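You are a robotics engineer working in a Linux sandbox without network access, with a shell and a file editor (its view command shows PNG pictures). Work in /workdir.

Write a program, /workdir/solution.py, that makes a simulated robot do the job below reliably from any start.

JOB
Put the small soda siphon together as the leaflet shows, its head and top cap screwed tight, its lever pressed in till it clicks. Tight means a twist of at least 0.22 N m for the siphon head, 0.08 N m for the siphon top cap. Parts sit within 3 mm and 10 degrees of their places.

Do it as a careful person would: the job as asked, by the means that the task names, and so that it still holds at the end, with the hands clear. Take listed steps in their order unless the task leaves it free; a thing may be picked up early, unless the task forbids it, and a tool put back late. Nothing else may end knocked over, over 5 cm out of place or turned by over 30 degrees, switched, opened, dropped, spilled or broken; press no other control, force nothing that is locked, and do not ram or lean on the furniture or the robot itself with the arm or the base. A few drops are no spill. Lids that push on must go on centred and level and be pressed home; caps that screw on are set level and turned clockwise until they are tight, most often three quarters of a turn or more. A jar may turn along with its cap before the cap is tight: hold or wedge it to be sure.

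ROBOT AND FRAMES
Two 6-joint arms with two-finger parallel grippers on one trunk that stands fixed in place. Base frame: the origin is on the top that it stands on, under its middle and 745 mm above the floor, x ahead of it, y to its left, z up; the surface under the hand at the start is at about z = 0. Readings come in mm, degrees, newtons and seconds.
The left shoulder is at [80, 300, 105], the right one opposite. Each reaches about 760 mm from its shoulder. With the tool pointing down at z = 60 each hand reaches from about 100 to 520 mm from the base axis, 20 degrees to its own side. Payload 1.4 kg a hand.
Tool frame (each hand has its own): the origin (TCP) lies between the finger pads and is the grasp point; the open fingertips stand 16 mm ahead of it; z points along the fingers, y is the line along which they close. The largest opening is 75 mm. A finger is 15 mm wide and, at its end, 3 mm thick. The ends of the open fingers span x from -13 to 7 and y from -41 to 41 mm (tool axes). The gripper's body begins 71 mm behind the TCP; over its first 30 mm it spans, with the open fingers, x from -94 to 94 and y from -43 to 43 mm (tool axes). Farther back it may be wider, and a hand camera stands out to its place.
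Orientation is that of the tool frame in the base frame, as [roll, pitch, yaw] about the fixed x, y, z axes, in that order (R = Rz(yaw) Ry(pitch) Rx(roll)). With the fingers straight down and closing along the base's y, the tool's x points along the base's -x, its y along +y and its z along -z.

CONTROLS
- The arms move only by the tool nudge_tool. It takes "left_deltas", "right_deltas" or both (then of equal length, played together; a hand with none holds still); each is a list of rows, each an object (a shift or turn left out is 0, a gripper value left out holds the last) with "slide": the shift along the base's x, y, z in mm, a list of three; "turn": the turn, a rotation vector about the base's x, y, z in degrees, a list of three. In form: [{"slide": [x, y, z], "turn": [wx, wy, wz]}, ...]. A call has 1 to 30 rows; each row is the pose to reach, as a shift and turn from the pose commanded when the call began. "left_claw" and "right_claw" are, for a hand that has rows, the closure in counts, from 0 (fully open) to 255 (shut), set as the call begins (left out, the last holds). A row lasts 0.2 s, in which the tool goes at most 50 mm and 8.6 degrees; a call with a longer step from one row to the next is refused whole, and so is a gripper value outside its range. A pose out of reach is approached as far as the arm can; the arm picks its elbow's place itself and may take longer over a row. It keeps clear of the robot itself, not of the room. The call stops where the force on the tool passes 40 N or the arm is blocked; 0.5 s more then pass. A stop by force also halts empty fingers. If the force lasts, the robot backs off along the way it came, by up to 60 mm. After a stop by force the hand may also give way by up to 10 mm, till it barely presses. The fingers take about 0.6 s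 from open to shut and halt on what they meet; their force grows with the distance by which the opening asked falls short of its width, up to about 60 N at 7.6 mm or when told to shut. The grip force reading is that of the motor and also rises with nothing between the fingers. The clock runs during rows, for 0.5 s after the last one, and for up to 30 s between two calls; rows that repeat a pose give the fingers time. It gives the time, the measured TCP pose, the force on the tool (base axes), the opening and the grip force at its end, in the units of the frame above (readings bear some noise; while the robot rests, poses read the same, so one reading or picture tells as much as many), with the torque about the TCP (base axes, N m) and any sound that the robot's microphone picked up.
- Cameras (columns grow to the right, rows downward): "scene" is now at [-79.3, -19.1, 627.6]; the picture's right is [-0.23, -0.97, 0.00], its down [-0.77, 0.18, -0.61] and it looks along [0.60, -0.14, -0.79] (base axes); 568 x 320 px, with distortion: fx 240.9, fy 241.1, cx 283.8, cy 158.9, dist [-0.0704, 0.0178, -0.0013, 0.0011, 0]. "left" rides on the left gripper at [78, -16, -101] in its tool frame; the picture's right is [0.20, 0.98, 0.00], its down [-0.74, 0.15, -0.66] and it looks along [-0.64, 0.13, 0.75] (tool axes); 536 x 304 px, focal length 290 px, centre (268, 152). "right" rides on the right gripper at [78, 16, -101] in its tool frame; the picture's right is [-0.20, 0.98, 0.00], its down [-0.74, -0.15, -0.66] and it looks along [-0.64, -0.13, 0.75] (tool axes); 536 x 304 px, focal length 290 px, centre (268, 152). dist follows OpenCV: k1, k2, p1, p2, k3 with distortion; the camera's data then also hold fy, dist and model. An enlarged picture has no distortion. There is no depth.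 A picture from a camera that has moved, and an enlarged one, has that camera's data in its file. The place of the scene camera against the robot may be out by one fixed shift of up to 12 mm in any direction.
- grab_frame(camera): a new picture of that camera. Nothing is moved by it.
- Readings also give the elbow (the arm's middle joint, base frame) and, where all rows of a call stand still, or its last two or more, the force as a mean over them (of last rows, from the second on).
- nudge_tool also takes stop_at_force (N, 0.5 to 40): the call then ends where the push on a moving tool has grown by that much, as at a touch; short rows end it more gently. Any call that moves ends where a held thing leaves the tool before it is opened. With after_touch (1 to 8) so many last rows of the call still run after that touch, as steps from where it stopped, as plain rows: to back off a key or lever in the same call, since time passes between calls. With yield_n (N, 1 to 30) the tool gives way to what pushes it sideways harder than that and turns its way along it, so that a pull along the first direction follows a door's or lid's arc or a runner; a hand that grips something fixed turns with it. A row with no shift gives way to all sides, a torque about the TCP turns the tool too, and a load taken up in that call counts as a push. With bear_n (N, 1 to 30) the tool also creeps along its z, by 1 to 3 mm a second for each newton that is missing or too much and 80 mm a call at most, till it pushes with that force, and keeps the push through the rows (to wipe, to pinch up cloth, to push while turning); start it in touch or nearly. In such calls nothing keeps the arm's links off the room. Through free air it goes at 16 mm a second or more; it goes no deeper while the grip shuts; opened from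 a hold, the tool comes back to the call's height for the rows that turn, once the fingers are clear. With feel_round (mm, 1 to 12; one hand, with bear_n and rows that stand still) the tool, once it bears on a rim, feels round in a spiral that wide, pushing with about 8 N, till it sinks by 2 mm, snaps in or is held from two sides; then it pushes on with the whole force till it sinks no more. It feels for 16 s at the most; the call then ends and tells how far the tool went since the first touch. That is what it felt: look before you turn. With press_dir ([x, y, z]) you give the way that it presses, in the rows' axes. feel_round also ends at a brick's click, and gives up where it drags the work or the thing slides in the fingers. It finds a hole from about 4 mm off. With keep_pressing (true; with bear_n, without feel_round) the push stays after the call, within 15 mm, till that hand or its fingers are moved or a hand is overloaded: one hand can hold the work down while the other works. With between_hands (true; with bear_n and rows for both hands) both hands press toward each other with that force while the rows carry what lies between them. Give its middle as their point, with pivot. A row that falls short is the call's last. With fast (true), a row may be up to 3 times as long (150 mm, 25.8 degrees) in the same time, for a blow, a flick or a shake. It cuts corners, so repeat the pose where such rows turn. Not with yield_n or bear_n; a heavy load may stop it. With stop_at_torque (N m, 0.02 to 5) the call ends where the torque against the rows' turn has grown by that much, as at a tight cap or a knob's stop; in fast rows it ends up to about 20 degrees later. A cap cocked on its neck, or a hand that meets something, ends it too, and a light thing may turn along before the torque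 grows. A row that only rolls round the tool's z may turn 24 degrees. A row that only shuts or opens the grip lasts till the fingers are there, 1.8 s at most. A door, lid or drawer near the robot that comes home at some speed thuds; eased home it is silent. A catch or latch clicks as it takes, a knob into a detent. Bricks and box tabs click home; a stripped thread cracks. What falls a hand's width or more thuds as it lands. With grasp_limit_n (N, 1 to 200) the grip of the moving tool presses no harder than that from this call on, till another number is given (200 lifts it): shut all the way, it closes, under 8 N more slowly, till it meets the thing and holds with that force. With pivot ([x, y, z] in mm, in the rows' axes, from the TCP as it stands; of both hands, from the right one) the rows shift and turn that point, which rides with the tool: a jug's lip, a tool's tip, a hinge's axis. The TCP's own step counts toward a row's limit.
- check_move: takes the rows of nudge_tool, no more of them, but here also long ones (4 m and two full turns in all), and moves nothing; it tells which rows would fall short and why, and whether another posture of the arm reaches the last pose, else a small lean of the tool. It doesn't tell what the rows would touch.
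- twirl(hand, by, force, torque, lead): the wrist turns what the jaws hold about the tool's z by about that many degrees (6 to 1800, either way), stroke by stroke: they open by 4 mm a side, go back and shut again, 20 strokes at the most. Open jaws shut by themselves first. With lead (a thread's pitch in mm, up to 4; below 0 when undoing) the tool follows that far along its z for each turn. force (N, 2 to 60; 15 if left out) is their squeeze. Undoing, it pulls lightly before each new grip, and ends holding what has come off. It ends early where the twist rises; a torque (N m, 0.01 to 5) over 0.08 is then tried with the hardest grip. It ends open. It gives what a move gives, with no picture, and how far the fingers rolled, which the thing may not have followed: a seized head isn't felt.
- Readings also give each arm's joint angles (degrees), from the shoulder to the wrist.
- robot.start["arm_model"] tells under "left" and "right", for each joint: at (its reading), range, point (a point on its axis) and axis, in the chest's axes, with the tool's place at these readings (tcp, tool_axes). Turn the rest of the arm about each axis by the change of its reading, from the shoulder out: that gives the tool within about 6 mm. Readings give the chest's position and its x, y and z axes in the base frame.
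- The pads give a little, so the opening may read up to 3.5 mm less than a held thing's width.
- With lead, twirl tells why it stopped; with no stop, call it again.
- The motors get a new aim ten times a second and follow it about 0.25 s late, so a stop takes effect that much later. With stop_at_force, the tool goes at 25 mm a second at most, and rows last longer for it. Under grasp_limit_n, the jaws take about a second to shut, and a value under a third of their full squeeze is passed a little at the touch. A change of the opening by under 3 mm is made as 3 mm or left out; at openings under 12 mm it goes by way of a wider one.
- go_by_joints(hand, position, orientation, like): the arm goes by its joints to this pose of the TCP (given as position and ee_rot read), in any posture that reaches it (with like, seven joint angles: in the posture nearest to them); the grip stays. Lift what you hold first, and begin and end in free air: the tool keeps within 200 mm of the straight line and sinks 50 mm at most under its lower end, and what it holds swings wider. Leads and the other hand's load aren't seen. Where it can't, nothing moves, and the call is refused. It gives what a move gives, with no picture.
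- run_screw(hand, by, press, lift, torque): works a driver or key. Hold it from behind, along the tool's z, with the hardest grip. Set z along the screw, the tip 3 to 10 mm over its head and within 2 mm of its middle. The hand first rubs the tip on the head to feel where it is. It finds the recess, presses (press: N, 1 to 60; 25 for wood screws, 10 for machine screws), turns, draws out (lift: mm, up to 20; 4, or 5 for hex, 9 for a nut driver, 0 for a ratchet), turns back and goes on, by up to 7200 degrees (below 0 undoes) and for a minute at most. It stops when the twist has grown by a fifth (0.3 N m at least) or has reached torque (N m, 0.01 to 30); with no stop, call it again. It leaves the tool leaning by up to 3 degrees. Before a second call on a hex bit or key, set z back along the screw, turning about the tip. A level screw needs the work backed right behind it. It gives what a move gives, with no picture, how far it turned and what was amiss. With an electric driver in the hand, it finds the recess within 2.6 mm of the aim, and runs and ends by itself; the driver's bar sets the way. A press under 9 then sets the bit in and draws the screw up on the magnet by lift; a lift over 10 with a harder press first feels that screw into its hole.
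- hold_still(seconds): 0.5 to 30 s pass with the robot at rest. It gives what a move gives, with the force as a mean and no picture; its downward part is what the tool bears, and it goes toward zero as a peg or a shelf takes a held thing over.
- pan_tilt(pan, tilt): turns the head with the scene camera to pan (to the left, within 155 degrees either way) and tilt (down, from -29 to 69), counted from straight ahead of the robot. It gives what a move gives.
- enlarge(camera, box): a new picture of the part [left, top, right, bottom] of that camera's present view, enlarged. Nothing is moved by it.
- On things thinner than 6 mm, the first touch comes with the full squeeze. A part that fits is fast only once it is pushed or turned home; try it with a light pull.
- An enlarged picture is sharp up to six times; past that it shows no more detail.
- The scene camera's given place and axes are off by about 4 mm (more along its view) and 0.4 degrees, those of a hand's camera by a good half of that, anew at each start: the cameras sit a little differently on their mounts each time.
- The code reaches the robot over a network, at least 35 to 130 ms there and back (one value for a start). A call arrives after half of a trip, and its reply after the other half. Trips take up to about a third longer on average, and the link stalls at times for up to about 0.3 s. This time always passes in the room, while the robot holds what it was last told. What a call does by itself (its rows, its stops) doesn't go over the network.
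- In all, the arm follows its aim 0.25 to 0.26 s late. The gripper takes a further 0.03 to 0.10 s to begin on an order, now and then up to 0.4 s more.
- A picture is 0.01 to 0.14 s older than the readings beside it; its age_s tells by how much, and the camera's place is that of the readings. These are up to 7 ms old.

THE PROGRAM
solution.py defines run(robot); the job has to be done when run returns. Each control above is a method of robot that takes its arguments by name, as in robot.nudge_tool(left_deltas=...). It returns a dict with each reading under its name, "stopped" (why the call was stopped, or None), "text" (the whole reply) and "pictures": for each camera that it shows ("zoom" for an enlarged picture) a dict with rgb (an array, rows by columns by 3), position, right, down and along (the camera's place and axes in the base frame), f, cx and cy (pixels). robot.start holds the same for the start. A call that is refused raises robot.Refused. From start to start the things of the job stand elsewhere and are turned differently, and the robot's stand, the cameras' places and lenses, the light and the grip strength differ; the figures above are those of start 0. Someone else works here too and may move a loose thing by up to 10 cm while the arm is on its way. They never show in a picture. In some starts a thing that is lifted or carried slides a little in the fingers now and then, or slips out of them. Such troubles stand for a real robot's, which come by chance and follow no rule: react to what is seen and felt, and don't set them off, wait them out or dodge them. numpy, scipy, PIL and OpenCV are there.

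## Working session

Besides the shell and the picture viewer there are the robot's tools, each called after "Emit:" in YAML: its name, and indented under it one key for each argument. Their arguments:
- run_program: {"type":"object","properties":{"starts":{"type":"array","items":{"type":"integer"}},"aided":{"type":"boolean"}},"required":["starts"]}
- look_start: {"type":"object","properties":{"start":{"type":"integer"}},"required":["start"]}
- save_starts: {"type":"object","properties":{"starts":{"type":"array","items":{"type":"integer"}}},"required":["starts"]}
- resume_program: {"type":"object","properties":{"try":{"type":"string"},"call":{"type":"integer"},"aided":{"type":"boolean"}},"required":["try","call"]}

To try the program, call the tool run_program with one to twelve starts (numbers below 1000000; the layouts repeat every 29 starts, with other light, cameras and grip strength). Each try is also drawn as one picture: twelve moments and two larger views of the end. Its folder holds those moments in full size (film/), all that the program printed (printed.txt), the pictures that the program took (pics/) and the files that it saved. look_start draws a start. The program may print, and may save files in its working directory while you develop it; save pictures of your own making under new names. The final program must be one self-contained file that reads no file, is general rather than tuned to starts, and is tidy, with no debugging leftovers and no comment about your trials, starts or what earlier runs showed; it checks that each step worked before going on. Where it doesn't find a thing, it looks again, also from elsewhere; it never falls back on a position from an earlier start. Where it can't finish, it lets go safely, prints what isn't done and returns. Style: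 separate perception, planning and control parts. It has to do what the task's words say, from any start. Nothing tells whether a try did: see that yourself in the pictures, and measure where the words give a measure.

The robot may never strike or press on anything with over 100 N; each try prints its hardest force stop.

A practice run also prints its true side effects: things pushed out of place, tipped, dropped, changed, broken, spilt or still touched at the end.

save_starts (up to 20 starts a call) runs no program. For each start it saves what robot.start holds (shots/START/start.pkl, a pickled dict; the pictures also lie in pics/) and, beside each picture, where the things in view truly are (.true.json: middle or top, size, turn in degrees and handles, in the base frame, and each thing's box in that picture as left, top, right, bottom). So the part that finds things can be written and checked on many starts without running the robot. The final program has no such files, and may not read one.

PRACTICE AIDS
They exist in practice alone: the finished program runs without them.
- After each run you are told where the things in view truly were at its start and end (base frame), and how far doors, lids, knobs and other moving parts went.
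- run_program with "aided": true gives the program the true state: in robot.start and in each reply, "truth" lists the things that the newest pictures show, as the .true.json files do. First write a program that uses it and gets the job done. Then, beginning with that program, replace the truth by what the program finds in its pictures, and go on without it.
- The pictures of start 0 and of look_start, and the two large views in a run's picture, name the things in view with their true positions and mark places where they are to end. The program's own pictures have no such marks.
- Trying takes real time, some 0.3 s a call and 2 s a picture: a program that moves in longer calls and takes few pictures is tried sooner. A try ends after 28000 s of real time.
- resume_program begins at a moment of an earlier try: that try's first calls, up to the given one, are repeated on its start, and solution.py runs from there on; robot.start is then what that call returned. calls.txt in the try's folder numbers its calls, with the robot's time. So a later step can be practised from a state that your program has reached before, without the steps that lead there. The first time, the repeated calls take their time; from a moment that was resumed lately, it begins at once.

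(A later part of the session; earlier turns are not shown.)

```bash
cd /workdir && cat src/p_job.py src/x_dev.py
```

```text
# =====================================================================================
# The job
# =====================================================================================

class Job:
    """The steps of the leaflet. Each starts from what is known of the table, so that it can be tried again."""

    TRIES = 6

    def __init__(self, robot):
        self.mover = Mover(robot)
        self.link, self.world, self.hands = self.mover.link, self.mover.world, self.mover.hands
        self.eyes, self.planner, self.survey = self.mover.eyes, self.mover.planner, Survey(self.mover.eyes)
        self.steps = [('look at the table', self.prepare), ('stand the bottle between the arms', self.site_bottle)]
        for name in ORDER:
            self.steps.append((f'put the {name} in place', functools.partial(self.fit, self.world.things[name])))
            if PARTS[name].pitch:
                self.steps.append((f'screw the {name} tight', functools.partial(self.screw, PARTS[name])))
        self.steps.append(('take the hands clear', self.clear))

    def run(self):
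        while self.steps:
            title, step = self.steps[0]
            checkpoint(self, title)
            if not self.persist(step):
                with contextlib.suppress(Trouble):
                    self.clear()
                print('Not done: ' + '; '.join(title for title, _ in self.steps))
                return
            self.steps.pop(0)
            self.mover.tried = []
        print('The siphon is put together.')

    def persist(self, step):
        for attempt in range(self.TRIES):
            try:
                if attempt:
                    self.recover()
                step()
                return True
            except Trouble as trouble:
                print(f'Trouble: {trouble}')
        return False

    # ---- finding things

    def missing(self):
        held = [hand.load for hand in self.hands.values()]
        return [thing for thing in self.world.things.values() if thing.T is None and thing.name not in self.world.fitted and thing not in held]

    def prepare(self):
        self.world.ground.learn(self.eyes.camera('scene'))
        for hand in self.hands.values():
            self.mover.rise(hand)
            if not self.eyes.measure_mount(hand):
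                self.eyes.measure_mount(hand)
        for hand in self.hands.values():
            hand.travel([hand.joints, FOLDED])
        self.link.call('pan_tilt', pan=0, tilt=55)
        self.survey.find('scene', self.missing(), closely=True)
        for hand in self.hands.values():
            self.take_bearings(hand)
            self.mover.rest(hand)
        self.hunt(list(self.world.things.values()))

    def take_bearings(self, hand):
        """Learn where a hand truly is, by looking at standing things from two sides and from a safe distance."""
        marks = [thing for thing in self.world.loose() if thing.standing and thing.name not in ('tube', 'spring')]
        blind, looks = None, 0
        for thing in marks[:3] * 2:
            point = apply(thing.T, thing.shape.middle)
            for lookout in self.planner.lookouts(hand, point, (10, 25, 40), (270, 330), 25 if looks else 45, blind=blind)[:1]:
                self.mover.go(hand, lookout.plan)
                if self.eyes.sight(hand, thing):
                    blind, looks = heading(point - self.eyes.camera(hand.side).eye), looks + 1
                    near = sorted(marks, key=lambda mark: norm(mark.centre - hand.pose[:3, 3]))
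                    list(itertools.islice((mark for mark in near if mark is not thing and self.eyes.glance(hand, mark)), 2))
            if looks == 2:
                return
        raise Trouble(f'the {hand.side} hand cannot take its bearings')

    def viewpoints(self):
        """Cameras to search with, each brought into place when its turn comes, and whether to search closely."""
        for camera in ('scene',) + SIDES:
            yield camera, False
        for hand in self.hands.values():
            self.mover.rest(hand)
        yield 'scene', True
        for point in self.survey.hiding_places():
            lookouts = [option for hand in self.hands.values() if hand.load is None
                        for option in self.planner.lookouts(hand, point, (-15, 0, 15, 30), (300, 370), 30)]
            for _, hand, joints in best_first(lookouts)[:1]:
                hand.open()
                self.mover.go(hand, joints)
                yield hand.side, False

    def make_sure(self, thing):
        """Take a close look at a thing that has been found only dimly. Tells whether its place is known after that."""
        hand = self.mover.look_down_on(thing, self.hands.values()) if thing.T is not None and thing.dim else None
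        if hand is not None:
            if thing.tumbled:
                self.survey.find(hand.side, [thing])
            if not self.eyes.sight(hand, thing):
                thing.lose()
        return thing.T is not None

    def hunt(self, things):
        """Search for things from more and more places. Gives those that are still missing."""
        things = [thing for thing in things if not self.make_sure(thing)]
        for camera, closely in self.viewpoints() if things else ():
            self.survey.find(camera, things, closely)
            things = [thing for thing in things if not self.make_sure(thing)]
            if not things:
                break
        return things

    def check_table(self):
        """Find again whatever has gone from its place."""
        gone = self.survey.vanished() + [thing for thing in self.world.loose() if thing.suspect]
        print('  gone', [thing.name for thing in gone])
        for thing in gone:
            thing.lose()
        self.hunt([thing for thing in self.missing() if thing in gone])

    def recover(self):
        for hand in self.hands.values():
            hand.relax(keep_weight=True)
            if hand.load is not None:
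                with contextlib.suppress(Trouble):
                    self.mover.check_load(hand)
        self.check_table()

    def need(self, *things):
        for thing in self.hunt([thing for thing in self.missing() if thing in things]):
            raise Trouble(f'the {thing.name} cannot be found')

    def holder_of(self, thing):
        return next((hand for hand in self.hands.values() if hand.load is thing), None)

    # ---- the steps

    def site_bottle(self):
        bottle = self.world.bottle
        self.set_down_loads()
        self.need(bottle)
        site = self.planner.best_site()
        print('site', site, self.planner.site)
        if norm(site - self.planner.site) > 1:
            self.mover.carry_bottle(site)

    def set_down_loads(self):
        for hand in self.hands.values():
            if hand.load is not None:
                self.mover.lay_down(hand)

    def fit(self, thing):
        self.need(self.world.bottle)
        if thing.name not in self.world.fitted:
            self.put_in(thing)
        self.check_seat(thing)

    def put_in(self, thing):
        self.need(thing)
        hand = self.holder_of(thing) or self.fetch(thing)
        self.check_table()
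        self.need(self.world.bottle)
        matings = self.planner.matings(hand, thing.part, thing.in_hand, [self.mover.find_slot()] if thing.name == 'lever' else None)
        matings = best_first(option._replace(merit=option.merit - self.mover.wariness(hand, option.plan[1])) for option in matings)
        if not matings or matings[0].merit < -2:
            self.set_down_loads()
            self.mover.tried = []
            raise Trouble(f'the {thing.name} cannot be fitted as it is held')
        spin, tool = matings[0].plan
        self.mover.tried.append((hand, tool))
        mating = Mating(self.mover, hand, spin)
        mating.present()
        mating.insert()
        mating.let_go()

    def check_seat(self, thing):
        """Make sure that a part has stayed where it was put: by seeing it there, or else by finding it nowhere else."""
        guess = self.world.bottle.T @ self.world.fitted[thing.name]
        T = self.mover.find_seated(thing, guess)
        print('seated', thing.name, None if T is None else (T[:3, 3] - guess[:3, 3], np.degrees(T[:2, 2])))
        if T is None:
            self.world.unfit(thing)
            if not self.hunt([thing]) and not thing.dim:
                raise Trouble(f'the {thing.name} has fallen off the siphon')
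            self.world.fit(thing, guess)
        elif T[2, 3] > guess[2, 3] + 2.8:
            raise Trouble(f'the {thing.name} sits too high')
        elif thing.part.pitch:
            self.world.fit(thing, T)

    def fetch(self, thing):
        """Pick a part up, after whatever it takes to make that possible. Gives the hand."""
        def merit(spins):
            return max([option.merit for option in self.planner.picks(thing, spins)], default=-99)

        for _ in range(4):
            if merit(None) < 20 and self.planner.resettings(thing):
                self.mover.reset(thing)
            if self.planner.picks(thing):
                break
            self.mover.turn_over(thing)
            self.need(thing)
        if thing.name == 'lever':
            slot, turns = self.mover.find_slot(), np.arange(0, 360, 10)
            merits = np.array([merit([slot - turn]) for turn in turns])
            steady = ndimage.minimum_filter1d(merits, 3, mode='wrap') - turns / 60
            print('lever merits', merits.round())
            if merits[0] < steady.max() - 4:
                self.turn_siphon(turns[np.argmax(steady)])
                self.mover.find_slot()
        return self.mover.pick(thing, lambda: self.planner.picks(thing, [slot_heading(self.world)] if thing.name == 'lever' else None))[0]

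    def turn_siphon(self, angle):
        """Turn the whole siphon clockwise by its tight head."""
        head = PARTS['head']
        yaws, hand = max(((self.planner.sweeps(hand, head)[0], hand) for hand in self.hands.values()), key=lambda way: len(way[0]))
        if len(yaws) < 6:
            raise Trouble('no hand can turn the siphon')
        spare = max(0, len(yaws) - 23) // 2
        goal = slot_heading(self.world) - angle
        with Turning(self.mover, hand, head, yaws[spare], yaws[-1 - spare]) as turning:
            for _ in range(10):
                turning.wind_back()
                self.mover.confirm(hand, self.world.bottle)
                left = (slot_heading(self.world) - goal + 20) % 360 - 20
                if left < 5:
                    return
                turning.stroke(min(left, turning.first - turning.last))

    def screw(self, part):
        self.need(self.world.bottle)
        ways = self.planner.screwings(part)
        if not ways:
            raise Trouble(f'there is no way to screw the {part.name} on')
        _, hand, (hold, first, last) = ways[0]
        holder, thing = self.mover.partner(hand), self.world.things[part.name]
        with self.mover.holding(holder, hold), Turning(self.mover, hand, part, first, last, holder) as turning:
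            firm = turning.tighten()
        if part.name == 'head':
            self.mover.find_slot()
        T = self.mover.find_seated(thing, self.world.bottle.T @ self.world.fitted[part.name])
        if T is None:
            raise Trouble(f'the {part.name} cannot be seen on the siphon')
        print('screwed', T[:3, 3], heading(T[:3, 0]))
        self.world.fit(thing, T)
        if not firm or T[2, 3] > part.seat + 2.2:
            raise Trouble(f'the {part.name} is not tight')
        self.world.fit(thing, pose(rotation=T[:3, :3]))

    def clear(self):
        self.set_down_loads()
        for hand in self.hands.values():
            self.mover.rest(hand)


def run(robot):
    Job(robot).run()


import pickle, os, builtins
np.set_printoptions(precision=2, suppress=True, linewidth=200)
_f = open('out.txt', 'w')
def print(*a, **k):
    builtins.print(*a, file=_f, flush=True, **k)
os.makedirs('tr', exist_ok=True); _n = [0]
def trace(tag, view, items, fit=None):
    _n[0] += 1; k = 1.5
    im = cv2.resize(view.rgb[..., ::-1], None, fx=k, fy=k, interpolation=cv2.INTER_CUBIC)
    for shape, T in items:
        e = Edges(view, shape, T, spacing=6)
        if len(e):
            for p in e.pixels(T)[0]: cv2.circle(im, tuple(int(v) for v in np.round(((p+.5)*k-.5)*16)), 14, (0,255,0), -1, cv2.LINE_AA, 4)
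    text = f'{_n[0]} {tag}' + (f' {fit.score:.2f} n{fit.count:.0f}' if fit else '')
    cv2.putText(im, text, (3, 18), 0, 0.6, (0,255,255), 2); cv2.imwrite(f'tr/{_n[0]:03d}.jpg', im)
    pickle.dump(dict(tag=tag, rgb=view.rgb, frame=view.frame, f=view.f, centre=view.centre, dist=view.dist, poses=[T for _, T in items], covers=[T for _, T in view.covers], fit=fit and (fit.score, fit.T)), open(f'tr/{_n[0]:03d}.pkl', 'wb'))
    print('  #', text, *([fit.position, 'axis', np.degrees(fit.axis[:2])] if fit else []))
NAMES = {'bottle':'small siphon bottle','seal':'neck seal','tube':'dip tube','head':'siphon head','plunger':'valve plunger','lever':'siphon lever','spring':'valve spring','cap':'siphon top cap'}
def state(hand, tag=''):
    r = hand.link.readings
    print(f'{tag} t{r["clock"]} {hand.side} p', hand.pose[:3,3], 'lag', hand.lag, 'E', hand.effort(twisting=True), 'F', hand.force, 'M', hand.torque, 'w', hand.opening, r[hand.side+'_grip_force'], r['stopped'] if 'stopped' in r else '', {k: v for k, v in r.items() if not k.startswith(('left', 'right', 'chest', 'head pan', 'clock', 'text', 'pictures', 'stopped', 'truth'))})
_calls = [0]; _call = Link.call; _truth = {}
def _counted(self, tool, **a):
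    r = _call(self, tool, **a); _calls[0] += 1
    if r.get('heard'): print('  SOUND', _calls[0], r['heard'])
    if r.get('stopped'): print('  STOPPED', _calls[0], r['stopped'])
    for t in r.get('truth') or []:
        o = _truth.get(t['name'])
        if o is None or norm(np.subtract(o['centre'], t['centre'])) > 30: pass
        _truth[t['name']] = t
    return r
Link.call = _counted
class _P(pickle.Pickler):
    def persistent_id(s, o):
        if isinstance(o, type) and globals().get(o.__name__) is o and o.__module__ == Link.__module__: return ('cls', o.__name__)
        if isinstance(o, Part) and PARTS[o.name] is o: return ('part', o.name)
        if isinstance(o, Body): return ('body', o.name)
        if isinstance(o, Shape):
            for k, v in SHAPES.items():
                if v is o: return ('shape', k)
        if o is s.robot: return ('robot', 0)
class _U(pickle.Unpickler):
    def persistent_load(s, k): return s.robot if k[0] == 'robot' else {'cls': globals(), 'part': PARTS, 'body': BODIES, 'shape': SHAPES}[k[0]][k[1]]
import time; _t0 = time.time()
def checkpoint(job, title):
    m = job.mover; k = 12 - len(job.steps)
    if k:
        for v in m.eyes.whole.values(): v._tone = {}
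        m.link.call('hold_still', seconds=0.5)
        with open(f'ck_{k}.pkl', 'wb') as f:
            p = _P(f); p.robot = m.link.robot; p.dump((m, _calls[0]))
    print(f'===== STEP {k} {title}: call {_calls[0]} clock {m.link.readings["clock"]} real {time.time() - _t0:.0f} cpu {time.process_time():.0f}')
def resume(robot, run, k):
    import glob
    with open(glob.glob(f'/workdir/runs/{run}/ck_{k}.pkl')[0], 'rb') as f:
        u = _U(f); u.robot = robot; m, _calls[0] = u.load()
    real = globals()['Mover']; globals()['Mover'] = lambda robot: m
    job = Job(robot); globals()['Mover'] = real; job.steps = job.steps[k:]
    return job
_log = open('log.pkl', 'wb'); _send = Hand.send
def _logged(self, aims, **o):
    a0, q0 = self.aim, self.read; r = _send(self, aims, **o)
    pickle.dump(dict(side=self.side, a0=a0, q0=q0, aims=np.array(aims), q=self.read, F=self.force, M=self.torque, load=self.load and self.load.name, stopped=r['stopped'], o=o, w=self.opening, t=r['clock']), _log); _log.flush()
    return r
Hand.send = _logged
DROP = []
_travel = Hand.travel
def _dropping(self, corners, speed=36.0):
    if self.load is not None and self.load.name in DROP:
        DROP.remove(self.load.name)
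        path = np.vstack([between_joints(a, b, 8.0)[1:] for a, b in zip(corners, corners[1:])])
        rng = np.random.default_rng(int(abs(path.sum()) * 10)); k = int(len(path) * rng.uniform(0.1, 1.0))
        self.follow([self.aim] + list(path[:max(2, k)]), speed); claw = self.claw
        print('DROPPING', self.load.name, (self.pose @ self.load.in_hand)[:3, 3])
        self.set_claw(max(0, round(255 * (1 - (self.opening + 12) / 75)))); self.send([self.aim] * 2); self.set_claw(claw); self.send([self.aim] * 3)
        raise Trouble('dropped on purpose: ' + self.load.name)
    return _travel(self, corners, speed)
Hand.travel = _dropping
_run = run
def run(robot):
    import traceback
    try: (resume(robot, *RESUME).run if RESUME else lambda: _run(robot))()
    except Exception: print(traceback.format_exc()); builtins.print(traceback.format_exc()[-600:])
    builtins.print('\n'.join(l[:110] for l in open('out.txt').read().split('\n') if l.startswith(('Trouble', 'Not done', 'The siphon', '  STOPPED', 'no click', 'Traceback'))))
RESUME = None
```

```bash
cd /workdir && cat src/h_plan.py
```

```text
# =====================================================================================
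# Planning: grasps, postures and places
# =====================================================================================

TABLE = Planes([0, 0, 1, 0])
FOLDED = np.array([0, -14, 40, 80, 0, 0], float)
Option = collections.namedtuple('Option', 'merit hand plan')
Grasp = collections.namedtuple('Grasp', 'part tool lean dislike sequel', defaults=[None])


def best_first(options):
    return sorted(options, key=lambda option: -option.merit)


def grasp_pose(part, spin, lean):
    """The tool's pose in a part's frame."""
    rotation = hand_rotation(spin, lean)
    return pose(part.grip - rotation @ part.depth, rotation)


def fitting_grasps(thing):
    """Grasps by which a thing can be taken as it lies, and fitted. At a negative lean the hand's camera cannot watch that."""
    part, up = thing.part, thing.T[2, :3]
    if part.name == 'lever':
        spins = [(0, 0), (180, 0)]
    elif thing.standing:
        spins = [(spin - heading(thing.T[:3, 0]), 0) for spin in range(0, 360, 15)]
    else:
        spins = [(heading(up) + side + roll, abs(roll) / 3) for side in (0, 180) for roll in (0, 10, -10, 20, -20)]
    if thing.standing:
        leans = [(lean, 1.5 * k) for k, lean in enumerate(part.leans)]
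    else:
        leans = [(lean, abs(lean - 65) / 10) for lean in range(min(part.leans), 110, 8)]
    leans += [(-lean, dislike + (6 if part.name in ('bottle', 'tube') else 25)) for lean, dislike in leans]
    found = [Grasp(part, grasp_pose(part, spin, lean), lean, dislike + more) for spin, more in spins for lean, dislike in leans]
    return [grasp for grasp in found if up @ grasp.tool[:3, 2] < -0.2]


def shifting_grasps(thing):
    """Grasps, spare ones too, by which a thing can at least be moved."""
    inward = thing.T[:3, :3].T
    along = inward[0 if thing.name == 'lever' else 2]
    rolls = (0,) if thing.name == 'lever' or abs(along[2]) > 0.98 else (0, 10, -10, 20, -20)
    ways, found = [thing.part] + [way for way in SPARE_GRIPS if way.name == thing.name], []
    for way, yaw, roll in itertools.product(ways, range(0, 360, 15), rolls):
        turn = inward @ rot(along * roll) @ rot_z(heading(along) + yaw)
        for lean in range(-72, 73, 8) if np.all(np.abs(turn[:, 1]) <= np.add(way.slant, 1e-6)) else ():
            R = turn @ hand_rotation(0, lean)
            if angle_between(R[:, 2], -EZ) <= way.steepest:
                found.append(Grasp(way, pose(way.grip - R @ way.depth, R), lean, abs(roll) / 3 + 2 * (way is not thing.part)))
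    return found


def backed(T, distance):
    """A tool pose drawn back from what it grips, along its fingers and, near the table, a little upward."""
    return shifted(T, distance * unit((0.4 if T[2, 3] < 125 else 0.0) * EZ - T[:3, 2]))


def tipped(hand, rest, tilt):
    """A resting pose of a hand's load, tilted to make the fingers steeper, and just clear of the table; or None if it hangs high."""
    if not tilt:
        return rest
    thing = hand.load
    T = pose(rotation=rot(tilt * unit(cross((rest @ inv(thing.in_hand))[:3, 2], -EZ)))) @ rest
    load, tool = moved_balls(T, thing.body.balls), moved_balls(T @ inv(thing.in_hand), hand_balls(hand.side, thing.part.opening))
    low, lowest = np.min(load[:, 2] - load[:, 3]), np.min(tool[:, 2] - tool[:, 3])
    return shifted(T, EZ * (4 - min(low, lowest))) if low - lowest < 22 else None


def slot_heading(world):
    return heading(world.bottle.T[:3, 0]) + 180


def in_reach(space, choices, least=4.0):
    """Those of some (tag, poses) that the arm can reach, as (tag, first posture, joint margin, gap to each obstacle)."""
    kept = []
    for tag, poses in choices:
        joints = list(itertools.takewhile(lambda q: joint_margin(q) >= least, map(space.model.joints_for, poses)))
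        if len(joints) == len(poses):
            kept.append((tag, joints))
    if not kept:
        return []
    gaps = np.split(space.gaps(np.vstack([joints for _, joints in kept])), np.cumsum([len(joints) for _, joints in kept]))
    return [(tag, joints[0], min(map(joint_margin, joints)), each.min(0)) for (tag, joints), each in zip(kept, gaps)]


def longest_run(values, free):
    labels, count = ndimage.label(free)
    return values[labels == 1 + np.argmax(np.bincount(labels)[1:])] if count else values[:0]


class Planner:
    """Chooses postures that the arms can reach and that keep clear of everything known."""

    def __init__(self, world, hands):
        self.world, self.hands = world, hands

    @property
    def site(self):
        return self.world.bottle.T[:3, 3] * (1, 1, 0)

    def space(self, hand, opening=None, ignore=(), busy=None):
        """What a hand, as it is or empty at an opening, must keep clear of: first the table, last any busy balls."""
        world = self.world
        obstacles = [(TABLE, 0), (world.ground, 8), (BASE_COLUMN[other(hand.side)], 5)]
        obstacles += [(BASE_BLOCK[hand.side], 5), (BASE_BLOCK[other(hand.side)], 18)]
        obstacles += [(solid, 10) for solid in TRUNK] + [(Planes(wall), 12) for wall in world.ground.walls]
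        obstacles += [(Balls(world.balls_of(thing)), thing.doubt / 3) for thing in world.loose() if thing.name not in ignore]
        if busy is not None:
            obstacles.append((Balls(busy), 8))
        return Space(hand.model, hand.balls() if opening is None else hand_balls(hand.side, opening), obstacles)

    def at_siphon(self, hand, part, opening):
        """The space of a hand that works on top of the siphon."""
        space = self.space(hand, opening, ('bottle', part.name))
        space.obstacles.append((Column(self.site, 35, 135), 0))
        return space

    def matings(self, hand, part, in_hand, spins=None):
        """Ways to bring a held part down on the siphon. The plan is the heading of the part's x and the tool's pose."""
        tools = [(spin, pose(self.site + part.release * EZ, rot_z(spin)) @ inv(in_hand))
                 for spin in (np.arange(0, 360, 10) + heading(in_hand[2, :3]) if spins is None else spins)]
        choices = [((spin, tool), [tool, shifted(tool, EZ * (part.gates[0] - part.release + 14)), backed(tool, 35)]) for spin, tool in tools]
        found = []
        for (spin, tool), _, margin, gaps in in_reach(self.at_siphon(hand, part, part.opening), choices):
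            aside = abs(wrap(heading(tool[:3, 2] - tool[:3, 0]) - heading(tool[:3, 3] - ARM_BASE[hand.side])))
            if gaps.min() > 4:
                found.append(Option(min(margin, 15) + min(gaps.min(), 20) / 2 - aside / 30, hand, (spin, tool)))
        return list(itertools.dropwhile(lambda option: not self.posts(hand, part, option.plan[1]), best_first(found)))

    def posts(self, hand, part, tool, blind=None):
        """Lookouts from which the other hand can watch a hand bring a part down till its tool is at a pose."""
        joints = np.array([hand.model.joints_for(shifted(tool, EZ * z)) for z in np.linspace(0, part.gates[0] - part.release + 14, 4)])
        centres, radii = arm_balls(hand.model, joints, hand_balls(hand.side, part.width))
        busy = np.c_[centres.reshape(-1, 3), np.tile(radii, len(centres))]
        watcher, point = self.hands[other(hand.side)], self.site + EZ * (part.gates[0] + 3)
        return (self.lookouts(watcher, point, (30, 45, 60), (185, 215), 10, busy, blind)
                or self.lookouts(watcher, point, (30, 45, 60), (260,), 10, busy, blind))

    def grips(self, thing, fitting=True):
        """Ways to pick a thing up from where it lies. The plan is a grasp."""
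        found, candidates = [], (fitting_grasps if fitting else shifting_grasps)(thing)
        for hand, part in itertools.product(self.hands.values(), {grasp.part: None for grasp in candidates}):
            tools = [(grasp, thing.T @ grasp.tool) for grasp in candidates if grasp.part is part]
            choices = [(grasp, [T, backed(T, 25), backed(T, part.standoff), shifted(T, EZ * part.lift)]) for grasp, T in tools]
            for grasp, joints, margin, gaps in in_reach(self.space(hand, part.opening, (thing.name,)), choices):
                room = gaps[1:].min()
                if gaps[0] > -1 and room > 1:
                    merit = min(margin, 15) + min(room, 12) + min(room, 30) / 5 + min(gaps[0], 1) - abs(joints[5]) / 40
                    found.append(Option(merit - grasp.dislike - overreach(hand.side, joints) / 15, hand, grasp))
        return best_first(found)

    def picks(self, thing, spins=None):
        """The grips with which a thing can also be fitted, at any of some headings."""
        found, onward = [], {}
        for merit, hand, grasp in self.grips(thing):
            key = hand.side, grasp.lean, spins and round(grasp.tool[0, 2], 2)
            if key not in onward:
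                onward[key] = self.matings(hand, thing.part, inv(grasp.tool), spins)
            if onward[key]:
                found.append(Option(merit + onward[key][0].merit / 2, hand, grasp))
        return best_first(found)

    def room_at(self, thing, points):
        """The distance from some points to the table's edge or to anything but one thing."""
        others = Balls(np.vstack([ROBOT_BALLS] + [self.world.balls_of(one) for one in self.world.loose() if one is not thing]))
        return np.minimum(others.distance(points), self.world.ground.lookup(self.world.ground.inset, points) - 10)

    def free_places(self, thing):
        """Points of the table between the arms, each with the room that a thing has there."""
        points = np.array([(x, y, 0) for x in range(200, 461, 20) for y in range(-200, 201, 20)], float)
        return points, self.room_at(thing, points + 15 * EZ)

    def put_downs(self, hand, grasp, poses):
        """Those of some poses on the table at which a hand can let go of what it has grasped."""
        part = grasp.part
        choices = [(T, [T @ grasp.tool, backed(T @ grasp.tool, part.standoff), shifted(T @ grasp.tool, EZ * part.lift)]) for T in poses]
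        return best_first(Option(min(margin, 15) + min(gaps[1:].min(), 20) / 2, hand, T) for T, _, margin, gaps
                          in in_reach(self.space(hand, part.opening, (part.name,)), choices) if gaps[0] > -1.5 and gaps[1:].min() > 5)

    def riddances(self, hand):
        """Poses at which a hand can let go of its load: handy ones on the table, or else ones from which it topples into these."""
        thing = hand.load
        body, grasp = thing.body, Grasp(thing.part, inv(thing.in_hand), 0, 0)
        points, room = self.free_places(thing)
        order = np.argsort(np.linalg.norm(points - (290, 0, 0), axis=1) / 5 - np.minimum(room, 130))
        for tilt, rest in itertools.product(range(0, 100, 10), body.handy):
            rolls = range(0, 360, 30) if body.round and abs(rest[2, 2]) < 0.99 else (0,)
            poses = [tipped(hand, rest @ pose(rotation=rot_z(roll)), tilt) for roll in rolls]
            poses = [pose(rotation=rot_z(yaw)) @ T for T in poses if T is not None for yaw in range(0, 360, 20)]
            for place in points[order[:60:6]]:
                placed = [shifted(T, (place - apply(T, body.centre)) * (1, 1, 0)) for T in poses]
                placed = [T for T in placed if self.room_at(thing, apply(T, body.balls[:, :3])).min() > 25]
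                found = self.put_downs(hand, grasp, placed)
                if found:
                    return found
        return []

    def turnovers(self, thing):
        """Grips with which a thing can be turned over, the farther the better."""
        return best_first(option._replace(merit=option.merit - angle_between(option.plan.tool[:3, 2], -EZ) / 2 - (option.plan.lean < 0) * 3)
                          for option in self.grips(thing, fitting=False))

    def resettings(self, thing):
        """Grips with which a thing can be set down elsewhere, to be picked better. The grasp's sequel is its new pose."""
        points, room = self.free_places(thing)
        order = np.argsort(np.linalg.norm(points - (300, 0, 0), axis=1) / 5 - np.minimum(room, 130))
        places = [points[order[0]]] + [points[k] for k in order[:100] if norm(points[k] - points[order[0]]) > 120][:1]
        grips = self.grips(thing, fitting=False)
        grips = [grip for hand in self.hands.values() for grip in [one for one in grips if one.hand is hand][:4]]
        found = []
        for place, turn in itertools.product(places, range(0, 360, 30)):
            T = shifted(turned(thing.T, rot_z(turn), thing.centre), (place - thing.centre) * (1, 1, 0))
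            ways = [(grip, way) for grip in grips for way in self.put_downs(grip.hand, grip.plan, [T])]
            world = self.world.supposing(thing.name, T)
            for after in Planner(world, self.hands).picks(world.things[thing.name])[:1] if ways else []:
                found += [Option(grip.merit + way.merit / 2 + after.merit, grip.hand, grip.plan._replace(sequel=T)) for grip, way in ways]
        return best_first(found)

    def carries(self, site):
        """Grips with which the bottle can be carried low to a site. The grasp's sequel is the list of its poses on the way."""
        bottle, found = self.world.bottle, []
        beside, length = unit(cross(EZ, site - self.site)), norm(site - self.site)
        for merit, hand, grasp in self.grips(bottle)[:24]:
            space = self.space(hand, 66, ('bottle',))
            space.hand = np.vstack([space.hand, moved_balls(inv(grasp.tool), self.world.own_balls(bottle))])
            needed = np.minimum(space.gaps(hand.model.joints_for(bottle.T @ grasp.tool))[0] - 2, 8)
            ends = self.put_downs(hand, grasp, [pose(site, rot_z(turn) @ bottle.T[:3, :3]) for turn in sorted(range(-90, 91, 15), key=abs)])
            for height, bow, end in itertools.product((bottle.part.lift, 65), (0, 50, -50, 100, -100), ends[:3]):
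                route = [shifted(blend(bottle.T, end.plan, t), 4 * t * (1 - t) * bow * beside + height * EZ)
                         for t in np.linspace(0, 1, 3 + int((length + abs(bow)) / 25))]
                if any(np.all(gaps > needed) for *_, gaps in in_reach(space, [(None, [T @ grasp.tool for T in route])])):
                    found.append(Option(merit + end.merit / 2 - height / 8 - abs(bow) / 50, hand, grasp._replace(sequel=route)))
                    break
            if len(found) >= 6:
                break
        return best_first(found)

    def prospects(self, site):
        """How well the rest of the job would go with the bottle at a site."""
        world = self.world.supposing('bottle', pose(site, self.world.bottle.T[:3, :3]))
        planner, merits = Planner(world, self.hands), []
        for name in ORDER:
            thing = world.things[name]
            if name not in world.fitted and thing.T is not None:
                options = planner.picks(thing)
                merit = options[0].merit if options else -20
                merits.append(18 if merit < 18 and planner.grips(thing, fitting=False) else merit)
                thing.T = None
            if name == 'head':
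                merits += [option.merit for option in planner.screwings(thing.part)[:1]] or [-40]
        return float(np.minimum(merits, 30).sum() - 30 * len(merits) - max(0.0, norm(site - (310, 0, 0)) - 100) / 8)

    def best_site(self):
        """The place for the bottle at which the job should go best. It may be the present one."""
        best = self.prospects(self.site) + 4, self.site
        for site in self.sites()[:10]:
            if best[0] > -3:
                break
            merit = self.prospects(site)
            if merit > best[0] and self.carries(site):
                best = merit, site
        return best[1]

    def sites(self):
        """Places for the bottle between the two arms, the likeliest first."""
        points, room = self.free_places(self.world.bottle)
        merits = np.minimum(room, 120) - np.hypot(points[:, 0] - 310, 1.3 * points[:, 1]) / 2 - np.linalg.norm(points - self.site, axis=1) / 20
        found = []
        for k in np.argsort(-merits):
            if room[k] > 50 and all(norm(points[k] - site) > 35 for site in found):
                found.append(points[k])
        return found

    def turning_pose(self, part, height, yaw):
        return pose(self.site + height * EZ) @ grasp_pose(part, yaw, 45)

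    def sweeps(self, hand, part):
        """The headings, in clockwise order, at which a hand can grip a part on the siphon to turn it, and its postures there."""
        yaws = heading(self.site - ARM_BASE[hand.side]) + np.arange(110, -111, -5)
        choices = [(k, [self.turning_pose(part, part.seat, yaw), backed(self.turning_pose(part, part.release, yaw), 35)]) for k, yaw in enumerate(yaws)]
        free, postures = np.zeros(len(yaws), bool), np.zeros((len(yaws), 6))
        for k, joints, _, gaps in in_reach(self.at_siphon(hand, part, part.opening), choices, 6.0):
            free[k], postures[k] = gaps.min() > 8, joints
        run = longest_run(np.arange(len(yaws)), free)
        return yaws[run], postures[run]

    def screwings(self, part):
        """Ways for one hand to turn a part while the other holds the bottle. The plan is the holder's pose and the headings."""
        found = []
        for hand in self.hands.values():
            holder = self.hands[other(hand.side)]
            yaws, postures = self.sweeps(hand, part)
            if len(yaws) < 8:
                continue
            centres, radii = arm_balls(hand.model, postures, hand_balls(hand.side, part.opening))
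            holds = [pose(self.site + 114 * EZ - R @ (0, 0, 9), R) for R in (hand_rotation(yaw, 85) for yaw in range(-180, 180, 10))]
            for hold, joints, margin, gaps in in_reach(self.space(holder, 75, ('bottle', part.name)), [(T, [T, backed(T, 28), backed(T, 60)]) for T in holds]):
                if gaps[0] > 0 and gaps[1:].min() > 3:
                    arm = arm_balls(holder.model, joints, hand_balls(holder.side, 75))
                    run = longest_run(yaws, (Balls(np.c_[arm[0][0], arm[1]]).distance(centres) - radii).min(1) > 10)
                    if len(run) >= 8:
                        spare = max(0, len(run) - 23) // 2
                        merit = min(len(run), 25) * 0.6 + min(margin, 15) * 0.6 + min(gaps[1:].min(), 16) / 2
                        found.append(Option(merit, hand, (hold, run[spare], run[-1 - spare])))
        return best_first(found)

    def rests(self, hand, shun=None):
        """A posture out of the way, also of some balls to be shunned."""
        outward = 1 if hand.side == 'left' else -1
        postures = np.array([(outward * swing, *rest) for swing in (0, 25, 50, 80, -20)
                             for rest in (FOLDED[1:], (-25, 90, 55, 0, 0), (-30, 75, 50, 0, 0))], float)
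        clearance = self.space(hand, busy=shun).gaps(postures)[:, :-1].min(1)
        return postures[np.argmax(np.minimum(clearance, 45) - 0.7 * np.arange(len(postures)))]

    def lookouts(self, hand, point, leans, distances, least, busy=None, blind=None):
        """Postures from which a hand's camera sees a point past a busy arm and, if one is given, across a blind direction."""
        choices = []
        for yaw, lean, distance in itertools.product(range(-180, 180, 15), leans, distances):
            rotation, sight = hand_rotation(yaw, lean), hand_rotation(yaw, lean + 24)[:, 2]
            choices.append(((yaw, lean, distance, sight), [pose(point - distance * sight - rotation @ (78, 0, -101), rotation)]))
        screens = [self.world.balls_of(thing) for thing in self.world.loose() if norm((thing.centre - point)[:2]) > 30]
        screen = Balls(np.vstack([ROBOT_BALLS] + screens + ([] if busy is None else [busy])))
        found = []
        for (yaw, lean, distance, sight), joints, margin, gaps in in_reach(self.space(hand, 75, busy=busy), choices):
            if gaps[:-1].min() > least and gaps[-1] > 5:
                clear = screen.distance(point - np.linspace(25, distance, 14)[:, None] * sight).min()
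                across = 0 if blind is None else 30 * abs(math.sin(math.radians(yaw - blind)))
                merit = across + min(gaps[:-1].min() - least, 20) / 3 + min(margin, 10) / 2 + min(clear, 12)
                found.append(Option(merit - distance / 15 - abs(lean - np.mean(leans)) / 10 - abs(joints[5]) / 40, hand, joints))
        return best_first(found)
```

```bash
cd /workdir && cat src/m_moves.py
```

```text
# =====================================================================================
# Control: moving through the room, picking up and putting down
# =====================================================================================

class Mover:
    """The two arms at work among the things. Each of its moves leaves the hands in free air, also where it fails."""

    def __init__(self, robot):
        self.link = Link(robot)
        self.world = World()
        self.calibration = Calibration()
        self.hands = {side: Hand(self.link, self.calibration.models[side]) for side in SIDES}
        self.eyes = Eyes(self.link, self.hands, self.calibration, self.world)
        self.planner = Planner(self.world, self.hands)
        self.tried, self.held_at = [], None

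    def partner(self, hand):
        return self.hands[other(hand.side)]

    @staticmethod
    def rise(hand, height=285.0):
        """Straight up from whatever is between the fingers, leaning no more than the wrist needs."""
        start, lean, poses = hand.pose, 0.0, []
        axis = direction(heading(start[:3, 3] - ARM_BASE[hand.side]) - 90)
        for z in np.arange(start[2, 3] + 5, height, 5.0):
            while True:
                T = pose((*start[:2, 3], z), rot(axis * lean) @ start[:3, :3])
                if joint_margin(hand.model.joints_for(T)) > 3 or lean > 60:
                    break
                lean += 0.5
            poses.append(T)
        if poses:
            hand.require(hand.sweep(poses, speed=25.0))

    def drive(self, hand, goal):
        """Take an arm to a posture on a free path, if there is one. Tells whether there was."""
        space = self.planner.space(hand, busy=self.partner(hand).arm_balls())
        gaps = space.gaps(goal)[0]
        for margin in (22.0, 9.0) if gaps[-2] > -3 and gaps.min() > -9 else ():
            path = plan_path(space, hand.joints, goal, margin)
            if path is not None:
                hand.travel(path)
                return True
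        return False

    def go(self, hand, goal):
        """Take an arm to a posture. An idle partner makes way."""
        partner, there = self.partner(hand), hand.arm_balls(goal)
        crowded = (Balls(partner.arm_balls()).distance(there[:, :3]) - there[:, 3]).min() < 55
        if crowded and partner.idle or not self.drive(hand, goal):
            if partner.idle:
                self.rest(partner, there)
            if not self.drive(hand, goal):
                raise Trouble(f'there is no free path for the {hand.side} arm')

    def rest(self, hand, shun=None):
        goal = self.planner.rests(hand, shun)
        if np.abs(goal - hand.joints).max() > 4 and not self.drive(hand, goal):
            raise Trouble(f'the {hand.side} arm cannot get out of the way')

    def confirm(self, hand, thing, reach=None):
        if not self.eyes.sight(hand, thing, reach):
            thing.suspect = True
            raise Trouble(f'the {thing.name} is not where it was')

    def round_siphon(self, height):
        """The cameras that may show the siphon at a height: first all as they stand, then each hand's from lookouts."""
        yield SIDES + ('scene',)
        point, blind = self.planner.site + EZ * height, None
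        for hand in list(self.hands.values()) * 2:
            busy = self.partner(hand).arm_balls()
            for lookout in self.planner.lookouts(hand, point, (25, 35, 45), (190, 220), 12, busy, blind)[:1] if hand.idle else ():
                hand.open()
                self.go(hand, lookout.plan)
                blind = heading(point - self.eyes.camera(hand.side).eye)
                yield (hand.side,)

    def find_seated(self, thing, guess):
        """The pose of a part that should sit on the siphon, seen from as many lookouts as it takes; or None."""
        poses = (self.eyes.seated(thing, cameras[:2], guess) for cameras in self.round_siphon(max(guess[2, 3], 170) - 5))
        return next((T for T in poses if T is not None), None)

    def find_slot(self):
        """The heading of the slot for the lever. If that is in doubt, it is seen from as many lookouts as it takes."""
        if not self.world.bottle.oriented:
            for hand in self.hands.values():
                if hand.load is not None:
                    self.rest(hand)
            if not any(map(self.eyes.find_spout, self.round_siphon(205))):
                self.world.bottle.suspect = True
                raise Trouble('the spout cannot be seen')
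        return slot_heading(self.world)

    def look_down_on(self, thing, hands):
        """Bring the camera of a free hand over a thing, where its known height tells how far away it is. Gives the hand, or None."""
        point = apply(thing.T, thing.shape.middle)
        lookouts = [option for hand in hands if hand.load is None for option in self.planner.lookouts(hand, point, (0, 12, 24, 33), (210, 260), 25)]
        for _, hand, joints in best_first(lookouts)[:1]:
            hand.open()
            self.go(hand, joints)
            if thing.name == 'tube' and self.world.things['stand'].T is not None:
                self.eyes.glance(hand, self.world.things['stand'])
            return hand
        return None

    def wariness(self, hand, T):
        """How much less a tool pose is worth because the hand has been near it before in this step of the job."""
        return 7 * sum(hand is earlier and np.all(np.less(gap(T, there), (40, 25))) for earlier, there in self.tried)

    def approach(self, thing, choose, visits):
        """Bring a hand before the best of some grasps, and choose anew by what it sees from there. Gives the hand and the grasp."""
        def standoff(option):
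            return backed(thing.T @ option.plan.tool, option.plan.part.standoff)

        hand = self.look_down_on(thing, [option.hand for option in choose()[:1]])
        if hand is not None:
            self.confirm(hand, thing)
        for _ in range(4):
            options = best_first(option._replace(merit=option.merit - self.wariness(option.hand, standoff(option))) for option in choose())
            if not options:
                break
            for option in options if visits else ():
                if option.hand is hand and option.merit > options[0].merit - 6 and np.all(np.less(gap(hand.pose, standoff(option)), (28, 20))):
                    return hand, option.plan
            merit, hand, grasp = options[0]
            print('approach', thing.name, hand.side, len(options), f'merit {merit:.0f} lean {grasp.lean}', hand.model.joints_for(thing.T @ grasp.tool))
            visits.append((hand, standoff(options[0])))
            hand.open(grasp.part.opening)
            self.go(hand, hand.joints_for(standoff(options[0])))
            self.confirm(hand, thing)
            reach = Balls(moved_balls(thing.T @ grasp.tool, hand.balls()))
            for neighbour in self.world.loose():
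                balls = self.world.balls_of(neighbour)
                if 2 < neighbour.doubt and (reach.distance(balls[:, :3]) - balls[:, 3]).min() < neighbour.doubt + 2:
                    self.eyes.glance(hand, neighbour)
        thing.suspect = thing.dim
        raise Trouble(f'there is no way to grip the {thing.name}')

    def pick(self, thing, choose):
        """Pick a thing up from the table by one of the grasps that choose offers. Gives the hand and the grasp."""
        visits = []
        try:
            hand, grasp = self.approach(thing, choose, visits)
        finally:
            self.tried += visits
        part = grasp.part
        hand.open(part.opening)
        try:
            hand.line(backed(thing.T @ grasp.tool, part.standoff - 26))
            self.confirm(hand, thing, 5)
            hand.reach(thing.T @ grasp.tool, part.depth, across=0.7, rise=0.7, speed=8)
            state(hand, 'at grasp')
            self.grip(hand, thing, part)
        except Trouble:
            thing.suspect, thing.landmark = True, None
            hand.open(part.opening)
            hand.line(backed(hand.pose, part.standoff))
            raise
        hand.line(shifted(hand.pose, EZ * part.lift), speed=8)
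        state(hand, 'lifted')
        self.check_load(hand)
        return hand, grasp

    @staticmethod
    def grip(hand, thing, part):
        in_hand = inv(hand.pose) @ thing.T
        if part.name == 'seal':
            hand.pinch(part.width - 3.5)
            in_hand = in_hand @ pose(rotation=rot_z(heading(in_hand[1, :3]) - 90))
            thing.shape = Squashed(thing.body.shape, (hand.opening + 1.8) / part.width)
        elif not part.width - 5 < hand.close(part.squeeze) < part.width + 3:
            state(hand, 'bad grip')
            raise Trouble(f'the grip on the {thing.name} failed')
        thing.in_hand = shifted(in_hand, -EY * apply(in_hand, part.grip)[1])
        thing.T = thing.landmark = thing.scene_ray = None
        hand.load, hand.width = thing, hand.opening
        hand.exert(part.weight, apply(thing.in_hand, thing.body.centre))

    def check_load(self, hand):
        """See how a hand holds its load now. If that is gone, the hand opens."""
        thing = hand.load
        held = hand.opening > hand.width - min(4.0, hand.width / 2)
        seen = held and (self.eyes.inspect(hand) or self.eyes.inspect(hand, 14.0))
        if not held or not seen and thing.name == 'seal':
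            hand.open(thing.part.opening)
            thing.lose()
            raise Trouble(f'the {thing.name} has left the hand')
        return seen

    def put_down(self, hand, part, T):
        """Set the load down at a pose on the table, from a little above it. If that is no resting pose, it has to be found anew."""
        thing = hand.load
        self.check_load(hand)
        hand.reach(shifted(T, 5 * EZ) @ inv(thing.in_hand), across=2.0, speed=8)
        hand.line(shifted(T, -2.5 * EZ) @ inv(thing.in_hand), speed=5, keep_lag=True)
        state(hand, 'put down')
        hand.relax()
        thing.place(settled(thing.body, hand.pose @ thing.in_hand), 4.0)
        thing.shape = thing.body.shape
        hand.open(part.opening)
        hand.line(backed(hand.pose, part.standoff))
        if gap(T, settled(thing.body, T))[1] > 5:
            thing.lose()
        else:
            self.confirm(hand, thing)

    def carry_bottle(self, site):
        hand, grasp = self.pick(self.world.bottle, lambda: self.planner.carries(site))
        if self.partner(hand).idle:
            self.rest(self.partner(hand), hand.arm_balls(np.array([hand.joints_for(T @ grasp.tool) for T in grasp.sequel])))
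        route = [T @ inv(hand.load.in_hand) for T in grasp.sequel]
        hand.line(route[0])
        hand.require(hand.sweep([blend(a, b, t) for a, b in zip(route, route[1:]) for t in (0.25, 0.5, 0.75, 1)], speed=20, turn=5))
        self.put_down(hand, grasp.part, pose(site, rot_z(heading(grasp.sequel[-1][:3, 0]))))

    def reset(self, thing):
        """Lay a thing down elsewhere, turned so that it can be picked for fitting."""
        hand, grasp = self.pick(thing, lambda: self.planner.resettings(thing))
        self.go(hand, hand.joints_for(shifted(grasp.sequel @ grasp.tool, EZ * grasp.part.lift)))
        self.put_down(hand, grasp.part, grasp.sequel)

    def turn_over(self, thing):
        hand, grasp = self.pick(thing, lambda: self.planner.turnovers(thing))
        self.lay_down(hand, grasp.part)

    def lay_down(self, hand, part=None):
        """Get rid of a hand's load, gently."""
        part = part or hand.load.part
        for _, _, T in self.planner.riddances(hand)[:3]:
            if self.drive(hand, hand.joints_for(shifted(T, EZ * part.lift) @ inv(hand.load.in_hand))):
                return self.put_down(hand, part, T)
        raise Trouble(f'there is no place to lay the {part.name} down')

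    @contextlib.contextmanager
    def holding(self, hand, hold):
        """Hold the bottle by its body meanwhile."""
        bottle, hold = self.world.bottle, shifted(hold, -self.planner.site)
        hand.open()
        self.go(hand, hand.joints_for(backed(shifted(hold, self.planner.site), 60)))
        self.confirm(hand, bottle)
        try:
            hand.line(backed(shifted(hold, self.planner.site), 45))
            hand.reach(shifted(hold, self.planner.site), speed=8)
            if abs(hand.close(40) - bottle.part.width + 1) > 5:
                raise Trouble('the grip on the bottle failed')
            hand.relax()
            state(hand, 'holding')
            bottle.landmark = None
            self.take_hold(hand)
            try:
                yield
            finally:
                hand.relax()
                self.follow_hold(hand)
        finally:
            bottle.landmark, bottle.doubt = None, 4.0
            hand.open()
            hand.line(backed(hand.pose, 60))

    def take_hold(self, hand):
        """Take down which point of a hand that holds the bottle is on the bottle's axis."""
        self.held_at = apply(inv(hand.pose), self.planner.site + EZ * hand.pose[2, 3])

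    def follow_hold(self, hand):
        """A holding arm gives way. Take down where it has the bottle now."""
        self.world.bottle.T = pose(apply(hand.pose, self.held_at) * (1, 1, 0), self.world.bottle.T[:3, :3])
```

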